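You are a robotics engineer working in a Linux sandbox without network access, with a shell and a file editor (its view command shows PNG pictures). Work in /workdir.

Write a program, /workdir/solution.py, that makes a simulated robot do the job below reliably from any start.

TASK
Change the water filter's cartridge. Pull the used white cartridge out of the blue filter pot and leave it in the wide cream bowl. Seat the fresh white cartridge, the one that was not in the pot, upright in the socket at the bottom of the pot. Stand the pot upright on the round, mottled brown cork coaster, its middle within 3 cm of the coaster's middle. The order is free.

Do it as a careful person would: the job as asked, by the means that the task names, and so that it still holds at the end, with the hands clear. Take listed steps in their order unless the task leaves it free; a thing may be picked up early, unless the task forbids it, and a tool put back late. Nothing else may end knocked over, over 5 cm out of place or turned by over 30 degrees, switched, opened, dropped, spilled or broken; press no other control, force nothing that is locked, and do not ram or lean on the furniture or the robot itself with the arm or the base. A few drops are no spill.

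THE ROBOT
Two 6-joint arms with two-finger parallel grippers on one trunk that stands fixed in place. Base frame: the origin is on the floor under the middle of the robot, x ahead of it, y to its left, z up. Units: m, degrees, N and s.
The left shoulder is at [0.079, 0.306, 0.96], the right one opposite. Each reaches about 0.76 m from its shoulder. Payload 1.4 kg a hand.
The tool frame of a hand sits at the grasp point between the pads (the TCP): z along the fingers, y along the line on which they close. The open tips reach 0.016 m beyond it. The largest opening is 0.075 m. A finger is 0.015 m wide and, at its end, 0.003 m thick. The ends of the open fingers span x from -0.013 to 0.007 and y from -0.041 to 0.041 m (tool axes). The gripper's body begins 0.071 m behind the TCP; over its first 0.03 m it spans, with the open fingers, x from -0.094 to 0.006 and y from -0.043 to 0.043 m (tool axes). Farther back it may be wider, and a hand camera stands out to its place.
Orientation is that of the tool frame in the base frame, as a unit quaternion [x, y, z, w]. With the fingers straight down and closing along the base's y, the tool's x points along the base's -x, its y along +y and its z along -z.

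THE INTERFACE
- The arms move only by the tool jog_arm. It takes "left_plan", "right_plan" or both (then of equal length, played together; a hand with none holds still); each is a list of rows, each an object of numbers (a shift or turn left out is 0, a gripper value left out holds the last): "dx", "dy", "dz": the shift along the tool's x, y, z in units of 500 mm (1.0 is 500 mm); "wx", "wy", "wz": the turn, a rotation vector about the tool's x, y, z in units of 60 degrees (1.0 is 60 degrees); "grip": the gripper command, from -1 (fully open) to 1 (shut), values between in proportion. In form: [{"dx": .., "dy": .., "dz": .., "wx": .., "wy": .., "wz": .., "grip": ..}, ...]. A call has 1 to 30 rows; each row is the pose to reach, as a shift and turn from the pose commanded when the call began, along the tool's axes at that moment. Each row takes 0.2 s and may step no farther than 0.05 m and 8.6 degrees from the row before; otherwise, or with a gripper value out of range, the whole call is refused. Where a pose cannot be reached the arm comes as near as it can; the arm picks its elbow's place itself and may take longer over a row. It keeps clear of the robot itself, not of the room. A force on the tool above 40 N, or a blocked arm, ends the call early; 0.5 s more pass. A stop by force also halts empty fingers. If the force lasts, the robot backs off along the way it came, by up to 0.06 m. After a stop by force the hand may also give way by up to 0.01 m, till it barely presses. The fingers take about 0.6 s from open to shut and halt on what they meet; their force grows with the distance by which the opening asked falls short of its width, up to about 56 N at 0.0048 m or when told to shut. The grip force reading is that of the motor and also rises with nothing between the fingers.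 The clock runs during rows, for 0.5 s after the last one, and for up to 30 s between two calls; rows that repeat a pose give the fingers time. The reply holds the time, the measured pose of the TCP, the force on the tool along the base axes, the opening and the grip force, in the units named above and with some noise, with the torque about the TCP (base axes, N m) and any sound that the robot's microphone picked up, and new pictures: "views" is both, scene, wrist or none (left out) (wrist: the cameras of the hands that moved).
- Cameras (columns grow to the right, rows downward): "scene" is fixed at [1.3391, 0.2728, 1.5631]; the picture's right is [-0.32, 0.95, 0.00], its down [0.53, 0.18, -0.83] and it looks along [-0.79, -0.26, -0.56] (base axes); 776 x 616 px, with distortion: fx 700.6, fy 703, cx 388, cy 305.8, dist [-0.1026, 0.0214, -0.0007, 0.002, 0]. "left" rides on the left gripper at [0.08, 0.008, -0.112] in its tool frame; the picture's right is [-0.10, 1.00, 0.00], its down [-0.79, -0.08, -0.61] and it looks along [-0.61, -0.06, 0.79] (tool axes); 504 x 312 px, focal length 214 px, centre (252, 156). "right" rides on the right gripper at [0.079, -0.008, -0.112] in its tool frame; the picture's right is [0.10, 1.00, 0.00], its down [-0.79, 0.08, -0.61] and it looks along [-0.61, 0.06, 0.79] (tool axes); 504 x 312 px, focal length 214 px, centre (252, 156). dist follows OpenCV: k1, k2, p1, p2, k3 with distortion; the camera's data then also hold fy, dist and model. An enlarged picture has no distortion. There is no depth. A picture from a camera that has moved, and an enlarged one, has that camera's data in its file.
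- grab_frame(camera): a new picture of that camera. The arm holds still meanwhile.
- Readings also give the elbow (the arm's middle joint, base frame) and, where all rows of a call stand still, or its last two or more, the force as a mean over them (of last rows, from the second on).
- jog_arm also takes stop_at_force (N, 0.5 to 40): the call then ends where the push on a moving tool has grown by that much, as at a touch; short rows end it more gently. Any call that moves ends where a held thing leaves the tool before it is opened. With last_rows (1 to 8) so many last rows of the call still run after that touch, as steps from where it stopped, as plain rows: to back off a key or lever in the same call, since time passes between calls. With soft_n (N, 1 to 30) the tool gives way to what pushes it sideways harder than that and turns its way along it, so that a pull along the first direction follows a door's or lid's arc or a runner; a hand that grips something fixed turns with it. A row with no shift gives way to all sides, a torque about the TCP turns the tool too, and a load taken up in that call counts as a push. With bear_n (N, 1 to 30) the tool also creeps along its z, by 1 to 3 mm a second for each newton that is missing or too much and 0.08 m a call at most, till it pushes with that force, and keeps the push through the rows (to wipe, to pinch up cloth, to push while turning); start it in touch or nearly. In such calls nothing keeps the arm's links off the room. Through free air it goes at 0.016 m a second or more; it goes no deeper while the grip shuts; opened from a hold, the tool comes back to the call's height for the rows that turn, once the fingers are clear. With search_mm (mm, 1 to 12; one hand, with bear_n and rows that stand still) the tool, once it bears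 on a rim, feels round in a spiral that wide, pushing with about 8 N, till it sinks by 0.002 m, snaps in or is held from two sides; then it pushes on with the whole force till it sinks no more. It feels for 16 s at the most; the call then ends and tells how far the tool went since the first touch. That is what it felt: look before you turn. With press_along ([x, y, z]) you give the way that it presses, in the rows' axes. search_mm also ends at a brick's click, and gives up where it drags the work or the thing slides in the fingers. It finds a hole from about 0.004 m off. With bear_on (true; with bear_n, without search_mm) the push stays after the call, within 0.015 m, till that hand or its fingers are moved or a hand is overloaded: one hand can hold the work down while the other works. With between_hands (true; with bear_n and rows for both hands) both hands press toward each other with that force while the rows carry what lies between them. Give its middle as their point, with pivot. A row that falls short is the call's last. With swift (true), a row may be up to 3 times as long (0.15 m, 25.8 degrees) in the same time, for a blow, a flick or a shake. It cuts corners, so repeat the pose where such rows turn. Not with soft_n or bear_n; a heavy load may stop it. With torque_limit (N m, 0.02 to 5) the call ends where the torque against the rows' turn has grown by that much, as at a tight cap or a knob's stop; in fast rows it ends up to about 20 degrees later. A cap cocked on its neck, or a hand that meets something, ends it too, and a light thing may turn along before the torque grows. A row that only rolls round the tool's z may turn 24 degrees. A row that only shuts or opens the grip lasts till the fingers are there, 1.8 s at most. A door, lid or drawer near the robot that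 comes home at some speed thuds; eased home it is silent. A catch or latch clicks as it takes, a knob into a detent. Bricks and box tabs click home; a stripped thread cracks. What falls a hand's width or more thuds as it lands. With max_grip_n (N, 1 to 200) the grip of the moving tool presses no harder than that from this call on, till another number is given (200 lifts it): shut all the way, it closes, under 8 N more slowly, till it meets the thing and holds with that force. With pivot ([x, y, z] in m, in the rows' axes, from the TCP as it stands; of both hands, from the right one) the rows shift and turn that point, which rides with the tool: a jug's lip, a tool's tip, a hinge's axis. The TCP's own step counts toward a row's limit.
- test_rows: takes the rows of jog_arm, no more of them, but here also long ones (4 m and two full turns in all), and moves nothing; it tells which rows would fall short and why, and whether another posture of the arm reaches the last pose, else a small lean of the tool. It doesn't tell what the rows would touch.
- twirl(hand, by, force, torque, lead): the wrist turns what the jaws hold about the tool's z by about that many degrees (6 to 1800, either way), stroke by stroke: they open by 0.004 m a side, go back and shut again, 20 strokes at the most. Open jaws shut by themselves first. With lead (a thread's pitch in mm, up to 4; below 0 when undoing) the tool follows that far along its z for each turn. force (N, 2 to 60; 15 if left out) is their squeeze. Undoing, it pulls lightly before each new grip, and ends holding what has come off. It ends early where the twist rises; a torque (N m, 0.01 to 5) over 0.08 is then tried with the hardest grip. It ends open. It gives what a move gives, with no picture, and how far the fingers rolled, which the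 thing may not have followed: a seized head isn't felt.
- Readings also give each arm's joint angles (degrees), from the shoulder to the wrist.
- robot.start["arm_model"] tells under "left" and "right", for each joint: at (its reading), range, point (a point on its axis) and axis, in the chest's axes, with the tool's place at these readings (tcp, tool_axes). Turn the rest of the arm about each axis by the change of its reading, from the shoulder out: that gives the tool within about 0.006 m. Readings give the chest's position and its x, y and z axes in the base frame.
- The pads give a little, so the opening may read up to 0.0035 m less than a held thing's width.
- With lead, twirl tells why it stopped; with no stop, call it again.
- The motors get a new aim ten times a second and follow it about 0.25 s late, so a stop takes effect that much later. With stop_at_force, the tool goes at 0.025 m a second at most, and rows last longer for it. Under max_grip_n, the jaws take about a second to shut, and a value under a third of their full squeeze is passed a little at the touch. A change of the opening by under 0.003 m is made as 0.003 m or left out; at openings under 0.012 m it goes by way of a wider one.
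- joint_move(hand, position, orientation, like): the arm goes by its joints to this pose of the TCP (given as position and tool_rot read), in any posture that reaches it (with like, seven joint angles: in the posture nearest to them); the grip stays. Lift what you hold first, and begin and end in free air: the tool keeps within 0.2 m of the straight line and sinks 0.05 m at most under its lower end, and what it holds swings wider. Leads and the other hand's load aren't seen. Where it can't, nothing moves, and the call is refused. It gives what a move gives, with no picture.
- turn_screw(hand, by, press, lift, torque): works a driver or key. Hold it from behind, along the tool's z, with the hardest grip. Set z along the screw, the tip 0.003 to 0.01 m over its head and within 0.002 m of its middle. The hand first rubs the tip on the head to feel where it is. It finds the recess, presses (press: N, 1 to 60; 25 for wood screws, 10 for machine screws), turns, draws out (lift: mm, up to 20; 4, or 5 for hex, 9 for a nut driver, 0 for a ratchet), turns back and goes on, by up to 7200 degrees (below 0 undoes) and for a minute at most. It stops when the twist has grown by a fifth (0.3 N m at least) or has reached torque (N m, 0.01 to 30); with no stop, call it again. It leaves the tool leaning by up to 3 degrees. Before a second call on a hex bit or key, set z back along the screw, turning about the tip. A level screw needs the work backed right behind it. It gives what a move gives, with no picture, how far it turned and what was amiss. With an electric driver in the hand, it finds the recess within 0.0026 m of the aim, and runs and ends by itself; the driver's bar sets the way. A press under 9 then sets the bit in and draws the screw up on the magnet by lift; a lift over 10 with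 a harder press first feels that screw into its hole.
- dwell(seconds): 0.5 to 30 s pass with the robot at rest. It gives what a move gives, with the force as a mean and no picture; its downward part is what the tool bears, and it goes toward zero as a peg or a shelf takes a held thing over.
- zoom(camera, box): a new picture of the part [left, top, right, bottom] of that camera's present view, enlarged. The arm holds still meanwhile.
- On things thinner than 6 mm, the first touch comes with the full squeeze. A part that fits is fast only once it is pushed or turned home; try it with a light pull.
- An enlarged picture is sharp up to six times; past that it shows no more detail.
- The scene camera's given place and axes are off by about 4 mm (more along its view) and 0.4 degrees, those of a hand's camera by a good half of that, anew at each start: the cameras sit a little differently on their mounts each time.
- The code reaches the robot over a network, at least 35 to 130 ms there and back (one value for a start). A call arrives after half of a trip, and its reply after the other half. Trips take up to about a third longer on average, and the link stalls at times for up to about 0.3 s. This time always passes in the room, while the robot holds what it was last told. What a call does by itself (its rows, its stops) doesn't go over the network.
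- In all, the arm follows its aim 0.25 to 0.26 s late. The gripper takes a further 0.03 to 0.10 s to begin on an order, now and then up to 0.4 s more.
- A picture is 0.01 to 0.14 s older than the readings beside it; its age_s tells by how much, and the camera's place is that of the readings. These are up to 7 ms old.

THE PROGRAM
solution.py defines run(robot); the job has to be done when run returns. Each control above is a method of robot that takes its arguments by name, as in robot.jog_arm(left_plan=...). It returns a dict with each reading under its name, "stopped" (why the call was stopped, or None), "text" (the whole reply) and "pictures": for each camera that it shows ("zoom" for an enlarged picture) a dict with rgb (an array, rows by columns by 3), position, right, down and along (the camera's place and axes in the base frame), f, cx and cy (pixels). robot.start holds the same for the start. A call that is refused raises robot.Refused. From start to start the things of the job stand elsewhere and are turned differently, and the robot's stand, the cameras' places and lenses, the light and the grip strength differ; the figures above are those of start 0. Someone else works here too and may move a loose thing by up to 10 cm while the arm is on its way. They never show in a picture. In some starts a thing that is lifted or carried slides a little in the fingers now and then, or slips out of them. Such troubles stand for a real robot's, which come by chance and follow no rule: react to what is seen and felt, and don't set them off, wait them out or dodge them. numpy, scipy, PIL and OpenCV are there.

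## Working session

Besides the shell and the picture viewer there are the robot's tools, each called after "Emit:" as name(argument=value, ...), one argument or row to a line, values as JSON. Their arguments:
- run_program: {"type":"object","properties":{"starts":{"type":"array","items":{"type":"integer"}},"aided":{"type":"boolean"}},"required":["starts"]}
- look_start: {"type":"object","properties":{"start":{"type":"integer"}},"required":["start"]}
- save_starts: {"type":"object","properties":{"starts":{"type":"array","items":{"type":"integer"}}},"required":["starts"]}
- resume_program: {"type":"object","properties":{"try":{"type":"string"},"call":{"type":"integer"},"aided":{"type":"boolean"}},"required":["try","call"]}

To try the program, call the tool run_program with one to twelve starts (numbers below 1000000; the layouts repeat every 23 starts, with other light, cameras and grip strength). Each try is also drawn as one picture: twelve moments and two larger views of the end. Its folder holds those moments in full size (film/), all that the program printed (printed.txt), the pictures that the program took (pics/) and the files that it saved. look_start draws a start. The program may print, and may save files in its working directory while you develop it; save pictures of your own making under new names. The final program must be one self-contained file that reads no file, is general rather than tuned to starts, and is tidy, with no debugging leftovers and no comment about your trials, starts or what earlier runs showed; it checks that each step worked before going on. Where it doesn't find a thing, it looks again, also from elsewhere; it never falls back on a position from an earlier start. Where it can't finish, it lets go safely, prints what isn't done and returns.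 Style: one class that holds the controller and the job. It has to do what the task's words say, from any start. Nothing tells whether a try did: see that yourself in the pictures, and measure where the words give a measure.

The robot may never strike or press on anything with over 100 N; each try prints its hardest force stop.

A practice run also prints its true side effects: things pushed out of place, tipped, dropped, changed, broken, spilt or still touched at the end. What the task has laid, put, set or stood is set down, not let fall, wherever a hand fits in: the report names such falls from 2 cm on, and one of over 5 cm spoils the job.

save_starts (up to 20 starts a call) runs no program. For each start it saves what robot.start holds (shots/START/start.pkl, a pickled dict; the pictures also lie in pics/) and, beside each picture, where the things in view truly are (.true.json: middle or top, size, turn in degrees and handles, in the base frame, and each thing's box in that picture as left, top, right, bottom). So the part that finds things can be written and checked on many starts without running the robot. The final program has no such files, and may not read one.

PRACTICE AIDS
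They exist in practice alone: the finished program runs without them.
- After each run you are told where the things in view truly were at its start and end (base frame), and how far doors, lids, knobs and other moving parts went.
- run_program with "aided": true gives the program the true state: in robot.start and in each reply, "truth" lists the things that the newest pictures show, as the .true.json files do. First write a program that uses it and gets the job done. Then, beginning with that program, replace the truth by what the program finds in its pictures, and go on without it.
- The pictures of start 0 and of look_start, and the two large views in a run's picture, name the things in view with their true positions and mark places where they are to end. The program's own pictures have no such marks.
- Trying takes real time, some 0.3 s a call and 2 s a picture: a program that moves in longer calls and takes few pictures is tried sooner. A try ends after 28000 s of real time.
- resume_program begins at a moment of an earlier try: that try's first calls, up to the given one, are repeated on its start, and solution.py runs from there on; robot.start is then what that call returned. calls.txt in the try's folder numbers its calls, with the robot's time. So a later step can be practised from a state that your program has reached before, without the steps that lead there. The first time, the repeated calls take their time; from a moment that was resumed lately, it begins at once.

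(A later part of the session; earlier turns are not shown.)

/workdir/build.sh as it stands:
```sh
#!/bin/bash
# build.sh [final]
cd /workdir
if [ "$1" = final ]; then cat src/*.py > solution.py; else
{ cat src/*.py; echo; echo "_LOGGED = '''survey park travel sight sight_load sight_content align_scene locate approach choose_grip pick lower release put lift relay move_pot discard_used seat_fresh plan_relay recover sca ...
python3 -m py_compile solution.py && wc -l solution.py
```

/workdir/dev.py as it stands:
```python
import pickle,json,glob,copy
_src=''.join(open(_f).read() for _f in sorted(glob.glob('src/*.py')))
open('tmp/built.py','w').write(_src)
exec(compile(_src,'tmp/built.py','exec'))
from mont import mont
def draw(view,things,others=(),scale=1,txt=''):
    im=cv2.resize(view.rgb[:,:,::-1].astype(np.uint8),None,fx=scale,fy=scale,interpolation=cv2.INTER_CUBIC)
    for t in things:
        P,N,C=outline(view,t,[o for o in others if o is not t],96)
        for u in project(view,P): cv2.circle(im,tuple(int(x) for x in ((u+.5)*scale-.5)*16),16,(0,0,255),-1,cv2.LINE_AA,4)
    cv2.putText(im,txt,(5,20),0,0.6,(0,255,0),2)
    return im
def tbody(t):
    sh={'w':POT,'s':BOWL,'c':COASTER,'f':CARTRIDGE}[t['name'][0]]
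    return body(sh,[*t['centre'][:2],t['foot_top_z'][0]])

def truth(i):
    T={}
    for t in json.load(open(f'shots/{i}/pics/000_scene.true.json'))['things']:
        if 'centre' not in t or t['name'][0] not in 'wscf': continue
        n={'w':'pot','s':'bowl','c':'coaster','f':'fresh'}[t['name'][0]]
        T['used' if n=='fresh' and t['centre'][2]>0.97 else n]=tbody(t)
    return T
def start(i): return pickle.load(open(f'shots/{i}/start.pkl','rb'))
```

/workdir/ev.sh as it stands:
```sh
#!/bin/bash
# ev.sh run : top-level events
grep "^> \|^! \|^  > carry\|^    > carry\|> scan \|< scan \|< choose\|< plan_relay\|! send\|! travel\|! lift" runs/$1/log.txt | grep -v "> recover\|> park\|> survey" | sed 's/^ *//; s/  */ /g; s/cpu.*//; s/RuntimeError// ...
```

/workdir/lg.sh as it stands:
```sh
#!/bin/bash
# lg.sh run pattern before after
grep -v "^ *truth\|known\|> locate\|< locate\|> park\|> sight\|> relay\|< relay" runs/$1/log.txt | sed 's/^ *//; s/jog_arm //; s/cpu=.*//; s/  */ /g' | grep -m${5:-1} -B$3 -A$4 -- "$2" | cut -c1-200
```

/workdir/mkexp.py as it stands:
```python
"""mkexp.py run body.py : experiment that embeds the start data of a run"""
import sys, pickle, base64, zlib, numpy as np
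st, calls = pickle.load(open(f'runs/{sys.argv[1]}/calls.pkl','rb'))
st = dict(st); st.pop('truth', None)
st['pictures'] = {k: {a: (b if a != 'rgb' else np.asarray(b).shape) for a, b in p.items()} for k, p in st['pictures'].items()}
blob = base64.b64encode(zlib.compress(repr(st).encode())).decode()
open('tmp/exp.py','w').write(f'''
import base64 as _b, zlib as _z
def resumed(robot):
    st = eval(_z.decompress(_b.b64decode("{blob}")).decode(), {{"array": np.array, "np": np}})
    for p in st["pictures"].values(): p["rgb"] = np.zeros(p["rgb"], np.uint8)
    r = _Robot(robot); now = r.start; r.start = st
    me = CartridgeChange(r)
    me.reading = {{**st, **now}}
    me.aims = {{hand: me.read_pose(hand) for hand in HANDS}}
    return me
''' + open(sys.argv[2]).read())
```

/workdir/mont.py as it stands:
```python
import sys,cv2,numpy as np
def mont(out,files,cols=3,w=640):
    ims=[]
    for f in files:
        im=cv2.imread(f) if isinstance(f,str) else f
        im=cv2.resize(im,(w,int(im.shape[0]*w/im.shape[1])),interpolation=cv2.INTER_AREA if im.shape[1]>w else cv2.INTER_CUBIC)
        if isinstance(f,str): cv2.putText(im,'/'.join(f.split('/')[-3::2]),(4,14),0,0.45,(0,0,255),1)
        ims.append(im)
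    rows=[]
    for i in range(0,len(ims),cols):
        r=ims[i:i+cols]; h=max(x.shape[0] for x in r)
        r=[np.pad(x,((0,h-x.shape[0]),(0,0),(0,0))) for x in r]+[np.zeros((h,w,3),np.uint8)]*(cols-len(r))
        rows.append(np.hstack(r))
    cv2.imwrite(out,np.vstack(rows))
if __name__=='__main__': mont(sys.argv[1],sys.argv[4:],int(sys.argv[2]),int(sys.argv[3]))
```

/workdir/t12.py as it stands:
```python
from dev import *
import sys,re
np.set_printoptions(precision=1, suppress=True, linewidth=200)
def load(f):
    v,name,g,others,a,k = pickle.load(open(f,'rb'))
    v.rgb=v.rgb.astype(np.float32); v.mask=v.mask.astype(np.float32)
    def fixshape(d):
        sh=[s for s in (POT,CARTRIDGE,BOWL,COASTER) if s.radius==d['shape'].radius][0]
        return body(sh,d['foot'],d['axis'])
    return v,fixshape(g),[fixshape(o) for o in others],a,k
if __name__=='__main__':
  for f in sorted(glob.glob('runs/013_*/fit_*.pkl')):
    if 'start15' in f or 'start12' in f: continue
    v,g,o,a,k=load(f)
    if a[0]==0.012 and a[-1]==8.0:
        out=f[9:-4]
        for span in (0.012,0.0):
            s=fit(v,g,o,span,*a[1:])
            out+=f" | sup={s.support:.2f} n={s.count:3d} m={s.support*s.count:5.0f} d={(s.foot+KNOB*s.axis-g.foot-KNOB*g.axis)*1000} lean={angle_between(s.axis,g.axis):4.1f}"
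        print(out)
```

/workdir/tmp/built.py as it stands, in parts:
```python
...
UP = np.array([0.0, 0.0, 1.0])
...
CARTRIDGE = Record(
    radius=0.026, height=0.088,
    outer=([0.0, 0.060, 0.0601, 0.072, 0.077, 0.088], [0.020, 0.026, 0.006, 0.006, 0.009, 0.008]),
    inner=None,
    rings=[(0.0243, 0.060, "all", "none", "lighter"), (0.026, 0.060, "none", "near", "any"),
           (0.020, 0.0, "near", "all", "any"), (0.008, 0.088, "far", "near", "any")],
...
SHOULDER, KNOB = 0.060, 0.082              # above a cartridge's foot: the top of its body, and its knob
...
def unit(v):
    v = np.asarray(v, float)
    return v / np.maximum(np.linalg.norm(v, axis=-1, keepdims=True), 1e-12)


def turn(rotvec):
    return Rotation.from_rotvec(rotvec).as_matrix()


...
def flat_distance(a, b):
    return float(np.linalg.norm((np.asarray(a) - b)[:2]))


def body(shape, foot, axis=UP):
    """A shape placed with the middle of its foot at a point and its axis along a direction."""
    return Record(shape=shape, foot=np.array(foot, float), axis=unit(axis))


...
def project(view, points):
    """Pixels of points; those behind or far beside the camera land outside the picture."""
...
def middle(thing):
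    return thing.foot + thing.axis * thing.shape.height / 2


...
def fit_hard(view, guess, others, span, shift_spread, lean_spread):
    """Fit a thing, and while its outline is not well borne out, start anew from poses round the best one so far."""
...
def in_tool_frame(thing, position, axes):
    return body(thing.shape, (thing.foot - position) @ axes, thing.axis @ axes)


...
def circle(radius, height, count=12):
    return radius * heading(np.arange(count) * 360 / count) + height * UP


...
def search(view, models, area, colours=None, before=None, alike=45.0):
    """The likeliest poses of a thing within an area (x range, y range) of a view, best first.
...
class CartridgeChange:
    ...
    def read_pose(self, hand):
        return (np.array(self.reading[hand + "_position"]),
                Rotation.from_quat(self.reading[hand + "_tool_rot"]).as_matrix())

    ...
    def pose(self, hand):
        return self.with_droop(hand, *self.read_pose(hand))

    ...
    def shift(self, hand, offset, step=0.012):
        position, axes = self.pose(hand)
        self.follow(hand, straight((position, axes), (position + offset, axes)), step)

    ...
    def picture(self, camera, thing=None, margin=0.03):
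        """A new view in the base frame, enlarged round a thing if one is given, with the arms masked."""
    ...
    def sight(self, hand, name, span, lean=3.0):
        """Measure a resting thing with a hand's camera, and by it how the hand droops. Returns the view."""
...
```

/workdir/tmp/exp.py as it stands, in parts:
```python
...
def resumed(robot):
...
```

```bash
cd /workdir; ./lg.sh 024_start43 "shut to 0.000" 22 0 | cut -c1-170; grep "truth filter cartridge'\|truth water" runs/024_start43/log.txt | sed 's/^ *//' | uniq | tail -22 | awk '!s[$0]++'; n=$(grep -B40 -m1 "shut to 0.000" runs/024_start43/log.txt | grep -o "fit\[[0-9]*\]" | tail -1 | tr -dc 0-9); echo $n; python3 mont.py tmp/m.png 3 500 $(for k in $((n-2)) $((n-1)) $n 82 83 84; do printf "runs/024_start43/fit_%03d.jpg " $k; done)
```

```text
#153 left n=3 t=242.3 p=[0.3045, 0.4123, 1.1291] F=[0.2, -0.6, -0.3] w=0.03 g=0.0 
> travel left ([0.435 0.2283 1.2031] z=[ 0.7123 -0.1788 -0.6787])
#154 left n=24 t=248.0 p=[0.4324, 0.2297, 1.2004] F=[-1.7, 1.2, -2.0] w=0.03 g=0.2 
fit[56] pot d=[ 4.7725 2.5821 -3.8134] lean=0.2 sup=0.81 n=224
< sight view drop=-7.5 twist=[-0.7887 -4.135 0. ] thing=<[0.4063 0.2155 0.92 ] [0. 0. 1.]> 
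fit[57] used d=[-0.9763 -0.7465 0.1148] lean=0.4 sup=0.86 n=191
> choose_grip fresh f ['left']
< choose_grip {cost=1.1936, hand=left, pose=([0.4338 0.1801 1.0093] z=[ 0.295 -0.3027 -0.9063]), height=0.0770, opening=0.0300} 
> travel left ([0.422 0.1922 1.0455] z=[ 0.295 -0.3027 -0.9063]) 0.0200
#156 left n=18 t=254.2 p=[0.4209, 0.1914, 1.0413] F=[3.2, -0.7, 3.7] w=0.03 g=0.1 
fit[58] pot d=[-7.5531 -0.7672 6.8265] lean=1.8 sup=0.67 n=121
< sight view drop=0.1 twist=[ 0.886 -3.467 0. ] thing=<[0.3984 0.2186 0.92 ] [0. 0. 1.]> 
> choose_grip fresh f ['left'] {cost=1.1936, hand=left, pose=([0.4338 0.1801 1.0093] z=[ 0.295 -0.3027 -0.9063]), height=0.0770, opening=0.0300}
< choose_grip {cost=1.1341, hand=left, pose=([0.4259 0.1832 1.0093] z=[ 0.2956 -0.302 -0.9063]), height=0.0770, opening=0.0300} 
#158 left n=3 t=256.3 p=[0.4218, 0.1889, 1.0201] F=[2.4, -1.7, 1.1] w=0.03 g=0.1 
#159 left n=2 t=257.3 p=[0.4207, 0.1889, 1.0229] F=[2.5, -1.1, -0.8] w=0.03 g=0.1 
#160 left n=6 t=259.2 p=[0.426, 0.1837, 1.014] F=[3.8, 0.3, 1.7] w=0.03 g=0.0 
#161 left n=2 t=260.2 p=[0.4247, 0.1844, 1.011] F=[2.8, -0.2, 1.1] w=0.03 g=0.0 
< approach {cost=1.1341, hand=left, pose=([0.4259 0.1832 1.0093] z=[ 0.2956 -0.302 -0.9063]), height=0.0770, opening=0.0300} 
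#162 left n=3 t=261.8 p=[0.4248, 0.185, 1.0109] F=[2.1, 0.8, 1.8] w=0.0 g=44.9 
#163 left n=3 t=263.4 p=[0.4244, 0.1847, 1.0109] F=[0.5, 0.7, -0.3] w=0.03 g=0.0 
#164 left n=8 t=265.7 p=[0.4091, 0.1973, 1.0538] F=[0.2, -0.8, -1.8] w=0.03 g=0.0 
! pick: RuntimeError('the fingers shut to 0.000 m, not on the fresh cartridge')
truth filter cartridge' [0.386, 0.221, 1.102] [1.047, 1.157] {'tilt': 53}
truth water filter pot [0.386, 0.216, 0.982] [0.92, 1.044] {'tilt': 0}
truth filter cartridge' [0.387, 0.221, 1.102] [1.047, 1.157] {'tilt': 52}
truth filter cartridge' [0.386, 0.221, 1.102] [1.047, 1.157] {'tilt': 52}
truth filter cartridge' [0.387, 0.221, 1.102] [1.047, 1.156] {'tilt': 52}
truth filter cartridge' [0.386, 0.221, 1.103] [1.048, 1.158] {'tilt': 52}
truth filter cartridge' [0.387, 0.221, 1.103] [1.049, 1.158] {'tilt': 51}
truth filter cartridge' [0.386, 0.221, 1.104] [1.049, 1.158] {'tilt': 51}
truth filter cartridge' [0.387, 0.221, 1.102] [1.047, 1.157] {'tilt': 51}
truth filter cartridge' [0.387, 0.221, 1.102] [1.048, 1.157] {'tilt': 51}
truth filter cartridge' [0.387, 0.221, 1.103] [1.048, 1.157] {'tilt': 51}
58
```

View /workdir/tmp/m.png

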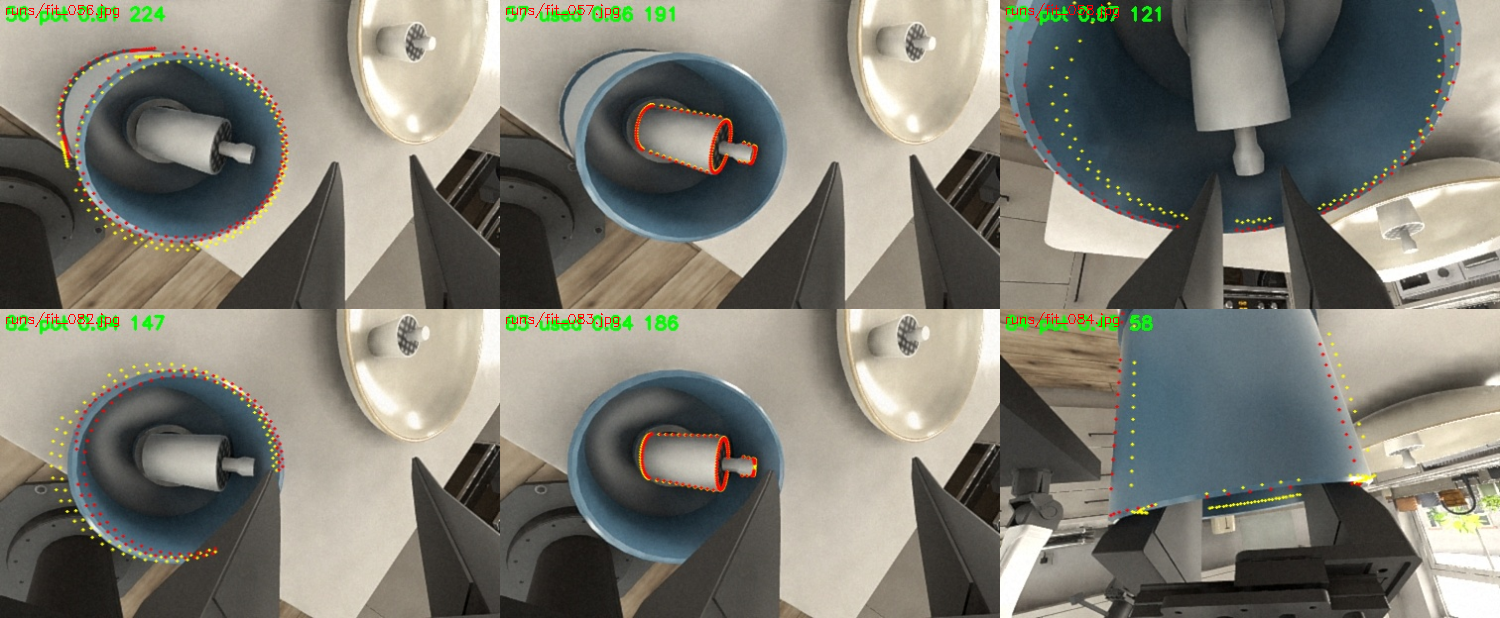

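```bash
cd /workdir; ./lg.sh 024_start38 "just out of reach" 27 0 | cut -c1-175; grep "truth filter cartridge'" runs/024_start38/log.txt | tail -1; ./ev.sh 024_start46 | grep -v "choose\|scan_pot" | tail -32
```

```text
> travel right ([ 0.6375 -0.2022 1.1103] z=[ 0.7854 0.3075 -0.5372])
#120 right n=17 t=189.9 p=[0.6352, -0.2057, 1.1075] F=[-3.2, -0.3, -1.0] w=0.0402 g=0.1 
fit[39] used d=[ 0.4349 0.6377 -3.7406] lean=1.3 sup=0.75 n=179
< sight view drop=-7.3 twist=[-0.9982 -4.4991 0. ] thing=<[ 0.8175 -0.1331 0.914 ] [0. 0. 1.]> 
> choose_grip fresh f ['right']
< choose_grip {cost=6.5162, hand=right, pose=([ 0.8075 -0.137 1. ] z=[0.9309 0.3652 0. ]), height=0.0820, opening=0.0400} 
> travel right ([ 0.7703 -0.1516 1. ] z=[0.9309 0.3652 0. ]) 0.0200
#122 right n=13 t=194.2 p=[0.7686, -0.1552, 0.9939] F=[-6.6, -2.3, 0.1] w=0.0402 g=0.1 
fit[40] used d=[ 4.2058 -3.9473 -5.0444] lean=0.7 sup=0.76 n=123
< sight view drop=-13.0 twist=[-0.9782 -3.7829 0. ] thing=<[ 0.8206 -0.1372 0.914 ] [0. 0. 1.]> 
> choose_grip fresh f ['right'] {cost=6.5162, hand=right, pose=([ 0.8075 -0.137 1. ] z=[0.9309 0.3652 0. ]), height=0.0820, opening=0.0400}
< choose_grip {cost=6.4849, hand=right, pose=([ 0.8105 -0.1411 1. ] z=[0.9331 0.3596 0. ]), height=0.0820, opening=0.0400} 
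#124 right n=7 t=197.1 p=[0.7946, -0.1451, 0.9922] F=[-4.6, -1.0, 1.3] w=0.0402 g=0.1 
#125 right n=2 t=198.1 p=[0.7944, -0.1458, 0.9916] F=[-1.6, -0.8, 2.3] w=0.0402 g=0.0 
#126 right n=16 t=202.0 p=[0.8117, -0.1415, 0.981] F=[8.5, 1.0, 1.2] w=0.0402 g=0.1 
#127 right n=8 t=204.2 p=[0.81, -0.1414, 0.9816] F=[1.1, 0.2, 0.2] w=0.0402 g=0.1 
#128 right n=7 t=206.2 p=[0.8097, -0.1412, 0.9803] F=[0.4, -0.6, -0.8] w=0.0402 g=0.1 
#129 right n=8 t=208.4 p=[0.8119, -0.1411, 0.9808] F=[8.7, 1.7, -0.9] w=0.0402 g=0.0 
#130 right n=8 t=210.7 p=[0.8098, -0.1419, 1.0021] F=[-9.0, -3.2, -0.8] w=0.0402 g=0.0 
fit[41] used d=[10.3489 0.7238 1.5849] lean=0.4 sup=0.86 n=113
< sight view drop=-11.6 twist=[-0.9496 -3.4009 0. ] thing=<[ 0.8303 -0.1366 0.914 ] [0. 0. 1.]> 
> choose_grip fresh f ['right'] {cost=6.4849, hand=right, pose=([ 0.8105 -0.1411 1. ] z=[0.9331 0.3596 0. ]), height=0.0820, opening=0.0400}
< choose_grip {cost=11.8268, hand=right, pose=([ 0.81 -0.1444 1. ] z=[0.9338 0.3579 0. ]), height=0.0820, opening=0.0400} 
#132 right n=11 t=214.3 p=[0.8096, -0.1432, 0.9934] F=[0.5, 0.2, 1.0] w=0.0402 g=0.1 
#133 right n=7 t=216.3 p=[0.8101, -0.1436, 0.9917] F=[0.2, 1.0, 1.4] w=0.0402 g=0.0 
#134 right n=7 t=218.4 p=[0.8097, -0.1438, 0.9808] F=[-2.4, -0.6, 0.9] w=0.0402 g=0.0 
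#135 right n=8 t=220.6 p=[0.8089, -0.1441, 0.9809] F=[-2.2, -0.6, -0.3] w=0.0402 g=0.1 
! approach: RuntimeError('the fresh cartridge is just out of reach')
   truth filter cartridge' [0.808, -0.14, 0.958] [0.914, 1.002] {'tilt': 0}
< scan False 
> scan coaster points
< scan False 
> discard_used
> carry used plan_bowl bowl
> scan coaster points
< scan False 
> scan coaster points
< scan False 
> seat_fresh
! seat_fresh: ('the fresh cartridge slipped out of the fingers')
> scan fresh points
< scan True 
> scan coaster points
< scan False 
> scan coaster points
< scan False 
> seat_fresh
< plan_relay <[ 0.521 -0.131 0.934] [-0.7036 0.7036 0.0993]> 
> carry fresh f
> scan pot points
< scan True 
> scan coaster points
< scan False 
> scan coaster points
< scan False 
> scan fresh points
< scan True 
> seat_fresh
< plan_relay <[0.57 0.06 0.914] [0. 0. 1.]> 
> carry fresh f
! survey: KeyError('call limit')
```

```bash
cd /workdir; python3 - <<'E'
from t12 import *
np.set_printoptions(precision=4)
ims=[]
for k in (39,40,41):
    v,g,o,a,kw=load(f'runs/024_start38/fit_{k:03d}.pkl')
    h=fit_hard(v,g,o,*a); print(k,v.eye,v.focal,v.size,h.foot,h.axis,h.support,np.linalg.norm(middle(h)-v.eye))
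    cv2.imwrite(f'tmp/f{k}.png',draw(v,[h],scale=2))
s,c=pickle.load(open('runs/024_start38/calls.pkl','rb'))
for n in (120,122,126,130): print(n,c[n-1][2]['right_position'],c[n-1][2]['right_joint angles'],c[n-1][2]['right_elbow'])
E
python3 mont.py tmp/m.png 3 600 tmp/f39.png tmp/f40.png tmp/f41.png
```

```text
39 [ 0.5355 -0.299   1.1254] [675.5 675.5] [504 312] [ 0.814  -0.1359  0.9103] [0.0173 0.014  0.9998] 0.7571050857383347 0.3661817553330496
40 [ 0.6833 -0.2455  0.9441] [442.9 442.9] [504 312] [ 0.8217 -0.137   0.909 ] [-0.0123 -0.0022  0.9999] 0.7795023020889639 0.1755809807017363
41 [ 0.7256 -0.2303  0.9536] [359.5 359.5] [504 312] [ 0.8309 -0.1365  0.9156] [-0.0066 -0.0009  1.    ] 0.8672713067484875 0.1409020478644439
120 [0.6352, -0.2057, 1.1075] [9.1, 36.2, 0.0, 43.4, 46.3, 79.4, -40.5] [0.2339, -0.2721, 1.173]
122 [0.7686, -0.1552, 0.9939] [11.2, 56.1, 0.0, 60.6, -21.8, 79.6, -35.3] [0.2949, -0.2538, 1.107]
126 [0.8117, -0.1415, 0.981] [11.8, 76.8, 0.0, 24.1, -7.2, 80.7, -35.0] [0.3311, -0.2442, 1.0199]
130 [0.8098, -0.1419, 1.0021] [11.8, 74.1, 0.0, 26.4, -8.3, 81.0, -34.8] [0.3281, -0.2439, 1.032]
```

View /workdir/tmp/m.png

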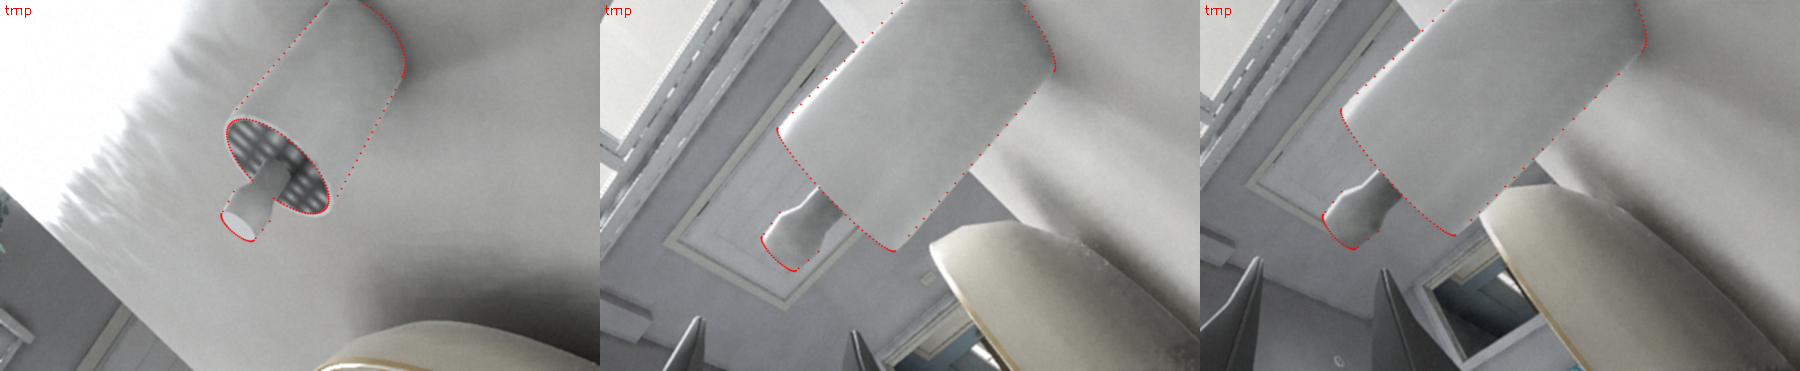

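```bash
cd /workdir; cat > t21.py <<'E'
from t12 import *
import os
np.set_printoptions(precision=1)
rows=[]
for run in sorted(glob.glob('runs/01[23]_*')+glob.glob('runs/02[24]_*')):
    if not os.path.exists(run+'/calls.pkl'): continue
    st,calls=pickle.load(open(run+'/calls.pkl','rb'))
    if 'truth' not in st: continue
    T=[t for t in st['truth'] if t['name'].startswith('filter') and t['centre'][2]<0.97]
    if not T: continue
    T=np.array(T[0]['centre']); last=None; out=[]
    for l in open(run+'/log.txt'):
        m=re.match(r"\s*#(\d+) jog_arm (\w+)",l)
        if m: last=(int(m[1]),m[2])
        if '> sight ' in l: name=l.split()[3]
        if '> lift' in l and name=='fresh': break
        m=re.search(r"< sight view drop=(\S+) twist=\[(.*?)\] thing=<\[(.*?)\]",l)
        if m and name=='fresh':
            r=calls[last[0]-1][2]; h=last[1]; base=np.array([0.059,0.306 if h=='left' else -0.306,0])
            u=unit((T-base)*[1,1,0]); e=(np.array([float(x) for x in m[3].split()])-T)@u*1e3
            q=r[h+'_joint angles']
            if abs(e)<30: out.append(f"{e:5.1f} (q2 {q[1]:3.0f} q4 {q[3]:3.0f} d {float(m[1]):3.0f} p {float(m[2].split()[1]):2.0f})")
    if out and flat_distance(T,base)>0.68: print(run[5:].ljust(12),h[0],f"r={flat_distance(T,base):.3f}",' '.join(out[:3]))
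E
python3 t21.py; python3 - <<'E'
from t12 import *
np.set_printoptions(precision=4)
s,c=pickle.load(open('runs/024_start38/calls.pkl','rb'))
M=s['arm_model']['right']; print(M['range'],M['at'])
for n in (120,122,126,130):
    r=c[n-1][2]; p=np.array(M['tcp'])
    for k in range(6,-1,-1):
        R=turn(unit(M['axis'][k])*np.radians(r['right_joint angles'][k]-M['at'][k])); p=M['point'][k]+R@(p-M['point'][k])
    print(p+s['chest position'],r['right_position'])
E
```

```text
012_start15  r r=0.767  10.2 (q2  36 q4  51 d -14 p -4)
012_start22  l r=0.683   5.7 (q2  33 q4  44 d  20 p  4)
012_start5   r r=0.703   4.0 (q2  31 q4  47 d   8 p  1)   0.9 (q2  43 q4  62 d  10 p  1)
013_start15  r r=0.767   7.8 (q2  39 q4  41 d -10 p -5)  12.8 (q2  56 q4  60 d -17 p -4)  18.0 (q2  77 q4  24 d -27 p -5)
013_start4   r r=0.763   7.5 (q2  30 q4  49 d  17 p  3)
013_start8   r r=0.719   0.0 (q2  32 q4  49 d   8 p  0)  -5.6 (q2  44 q4  66 d   7 p  1)
022_start45  l r=0.683   1.7 (q2  32 q4  46 d  23 p  4)  -0.2 (q2  42 q4  55 d  24 p  4)
024_start38  r r=0.767  10.8 (q2  36 q4  43 d  -7 p -4)  12.9 (q2  56 q4  61 d -13 p -4)  22.5 (q2  74 q4  26 d -12 p -3)
[[-148.0, 173.0], [-88.0, 118.0], [0.0, 0.0], [2.0, 175.0], [-88.0, 88.0], [2.0, 178.0], [-118.0, 118.0]] [0.23, 7.94, 0.0, 118.35, 54.15, 89.68, -0.3]
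[ 0.6353 -0.2052  1.1067] [0.6352, -0.2057, 1.1075]
[ 0.7684 -0.1545  0.9941] [0.7686, -0.1552, 0.9939]
[ 0.8117 -0.1408  0.9811] [0.8117, -0.1415, 0.981]
[ 0.8099 -0.1419  1.0011] [0.8098, -0.1419, 1.0021]
```

```bash
cd /workdir; cat > tmp/e_far.py <<'E'
LIMIT = 120
def run(robot):
    me = resumed(robot)
    T = body(CARTRIDGE, [0.808, -0.14, 0.914])
    me.things = {"fresh": body(CARTRIDGE, [0.8303, -0.1366, 0.914])}
    me.droop["right"] = Record(drop=-0.0116, twist=np.radians([-0.95, -3.4, 0]))
    def probe(tag):
        me.robot.dwell(seconds=1.0)
        me.reading = me.robot.dwell(seconds=0.5)
        me.sight("right", "fresh", 0.02, 1.0)
        t = me.things["fresh"]; p, a = me.pose("right"); k = in_tool_frame(t, p, a); d = me.droop["right"]
        print(tag, "q", me.reading["right_joint angles"], "p", me.reading["right_position"], "err", ((t.foot - T.foot) * 1000).round(1), "knob", ((k.foot + KNOB * k.axis) * 1000).round(1), round(d.drop * 1000, 1), np.degrees(d.twist).round(1))
    def scene(tag):
        v = me.picture("scene", T, 0.09)
        im = np.ascontiguousarray(v.rgb[:, :, ::-1].astype(np.uint8))
        p, a = me.read_pose("right")
        for pt, col in [(p + a @ [-0.003, s * 0.0215, 0.016], (0, 0, 255)) for s in (-1, 1)] + [(T.foot + 0.088 * UP, (0, 255, 0))]:
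            cv2.circle(im, tuple(int(x) for x in project(v, pt)), 3, col, -1)
        cv2.imwrite(f"scene_{tag}.png", im)
    try:
        probe("a"); scene("a")
        z = me.pose("right")[1][:, 2]
        for d in (0.01, 0.01, 0.02):
            me.shift("right", -d * z); probe("back")
        scene("b")
        me.shift("right", 0.038 * z); probe("fwd")
        for k in range(3):
            r = me.robot.jog_arm(right_plan=[{"dz": 0.004 / 0.5}] * 3); me.reading = r
            print(r["text"][:160].replace("\n", " ")); probe("push")
        scene("c")
    except Exception:
        print(_tb.format_exc()[-900:])
E
python3 mkexp.py 024_start38 tmp/e_far.py && ./build.sh tmp/exp.py
```

```text
1862 solution.py
```

Emit:
resume_program(
  try="024_start38",
  call=130,
  aided=true,
)

```text
start 38: the program ran to its end; ended at 249 s after 34 calls; force stops 0; side effects: none; picture: runs/025_start38/film.png
truly, at the start (base frame, m): filter cartridge middle [0.531, -0.1, 0.978], turned -90.0 degrees; stoneware fruit bowl middle [0.807, 0.139, 0.948], turned -12.0 degrees; filter cartridge middle [0.808, -0.14, 0.958], turned 119.0 degrees; water filter pot middle [0.531, -0.1, 0.976], turned -90.0 degrees; cork coaster middle [0.502, 0.089, 0.917], turned -86.0 degrees
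truly, at the end (base frame, m): filter cartridge middle [0.776, 0.148, 0.964], turned -49.0 degrees; stoneware fruit bowl middle [0.807, 0.139, 0.948], turned -12.0 degrees; filter cartridge middle [0.808, -0.14, 0.958], turned 119.0 degrees; water filter pot middle [0.503, 0.092, 0.982], turned -67.0 degrees; cork coaster middle [0.502, 0.089, 0.917], turned -86.0 degrees; island top drawer middle [0.883, -0.064, 0.783], slid to 0.0 (shut 0.0, open 0.44)
truly, parts that move: island top drawer slides from 0 (shut) to 440 (open) mm: 0 at the start, 0 to 0 on the way, 0 at the end
a q [11.8, 74.1, 0.0, 26.3, -8.3, 81.0, -34.8] p [0.8099, -0.1418, 1.0022] err [22.2  3.3  0. ] knob [16.4  8.7 20.4] -11.7 [-0.9 -3.4  0. ]
back q [11.8, 66.6, 0.0, 40.2, -15.4, 80.8, -35.1] p [0.7992, -0.1441, 1.0096] err [15.3  0.7  0. ] knob [25.  13.1 23.3] -13.5 [-0.8 -3.5  0. ]
back q [11.7, 64.7, 0.0, 47.8, -18.4, 80.8, -35.1] p [0.7912, -0.1474, 0.9807] err [14.  -0.5  0. ] knob [-0.3 -5.7 31.2] -12.2 [-1.  -3.4  0. ]
back q [11.5, 57.8, 0.0, 60.3, -24.5, 80.7, -35.1] p [0.7723, -0.1528, 0.9865] err [13.2 -1.1  0. ] knob [ 6.  -3.5 50. ] -12.8 [-1.  -3.2  0. ]
fwd q [11.8, 72.5, 0.0, 28.8, -9.0, 80.8, -35.1] p [0.8078, -0.1417, 1.0048] err [17.3  2.1  0. ] knob [18.7 10.2 17.4] -12.1 [-1.  -3.3  0. ]
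t: 236.9 left_position: [0.3061, 0.4168, 1.1412] left_tool_rot: [-0.201, 0.911, 0.072, 0.353] left_contact_force: [0.1, -0.6, 1.0] left_mean force: [1.2, 0.35, 
push q [11.9, 77.7, 0.0, 22.1, -5.8, 80.9, -35.1] p [0.8117, -0.1404, 0.9811] err [22.5  3.7  0. ] knob [-2.  -5.1 18.9] -10.6 [-1.1 -3.3  0. ]
t: 241.4 left_position: [0.306, 0.4168, 1.1412] left_tool_rot: [-0.202, 0.911, 0.073, 0.353] left_contact_force: [1.3, 0.0, 0.8] left_mean force: [0.88, -0.02, 
push q [11.9, 78.5, 0.0, 17.7, -3.6, 80.9, -35.1] p [0.8123, -0.1399, 0.9998] err [19.   3.1  0. ] knob [14.4  7.5 14.6] -12.1 [-1.1 -3.3  0. ]
t: 245.5 left_position: [0.306, 0.4167, 1.1412] left_tool_rot: [-0.202, 0.911, 0.073, 0.353] left_contact_force: [0.8, 0.0, 0.2] left_torque: [0.01, -0.06, -0.0
push q [11.9, 78.5, 0.0, 17.6, -3.6, 80.9, -35.1] p [0.8123, -0.1398, 0.9999] err [18.8  2.9  0. ] knob [14.6  7.4 14.3] -12.1 [-1.  -3.2  0. ]
```

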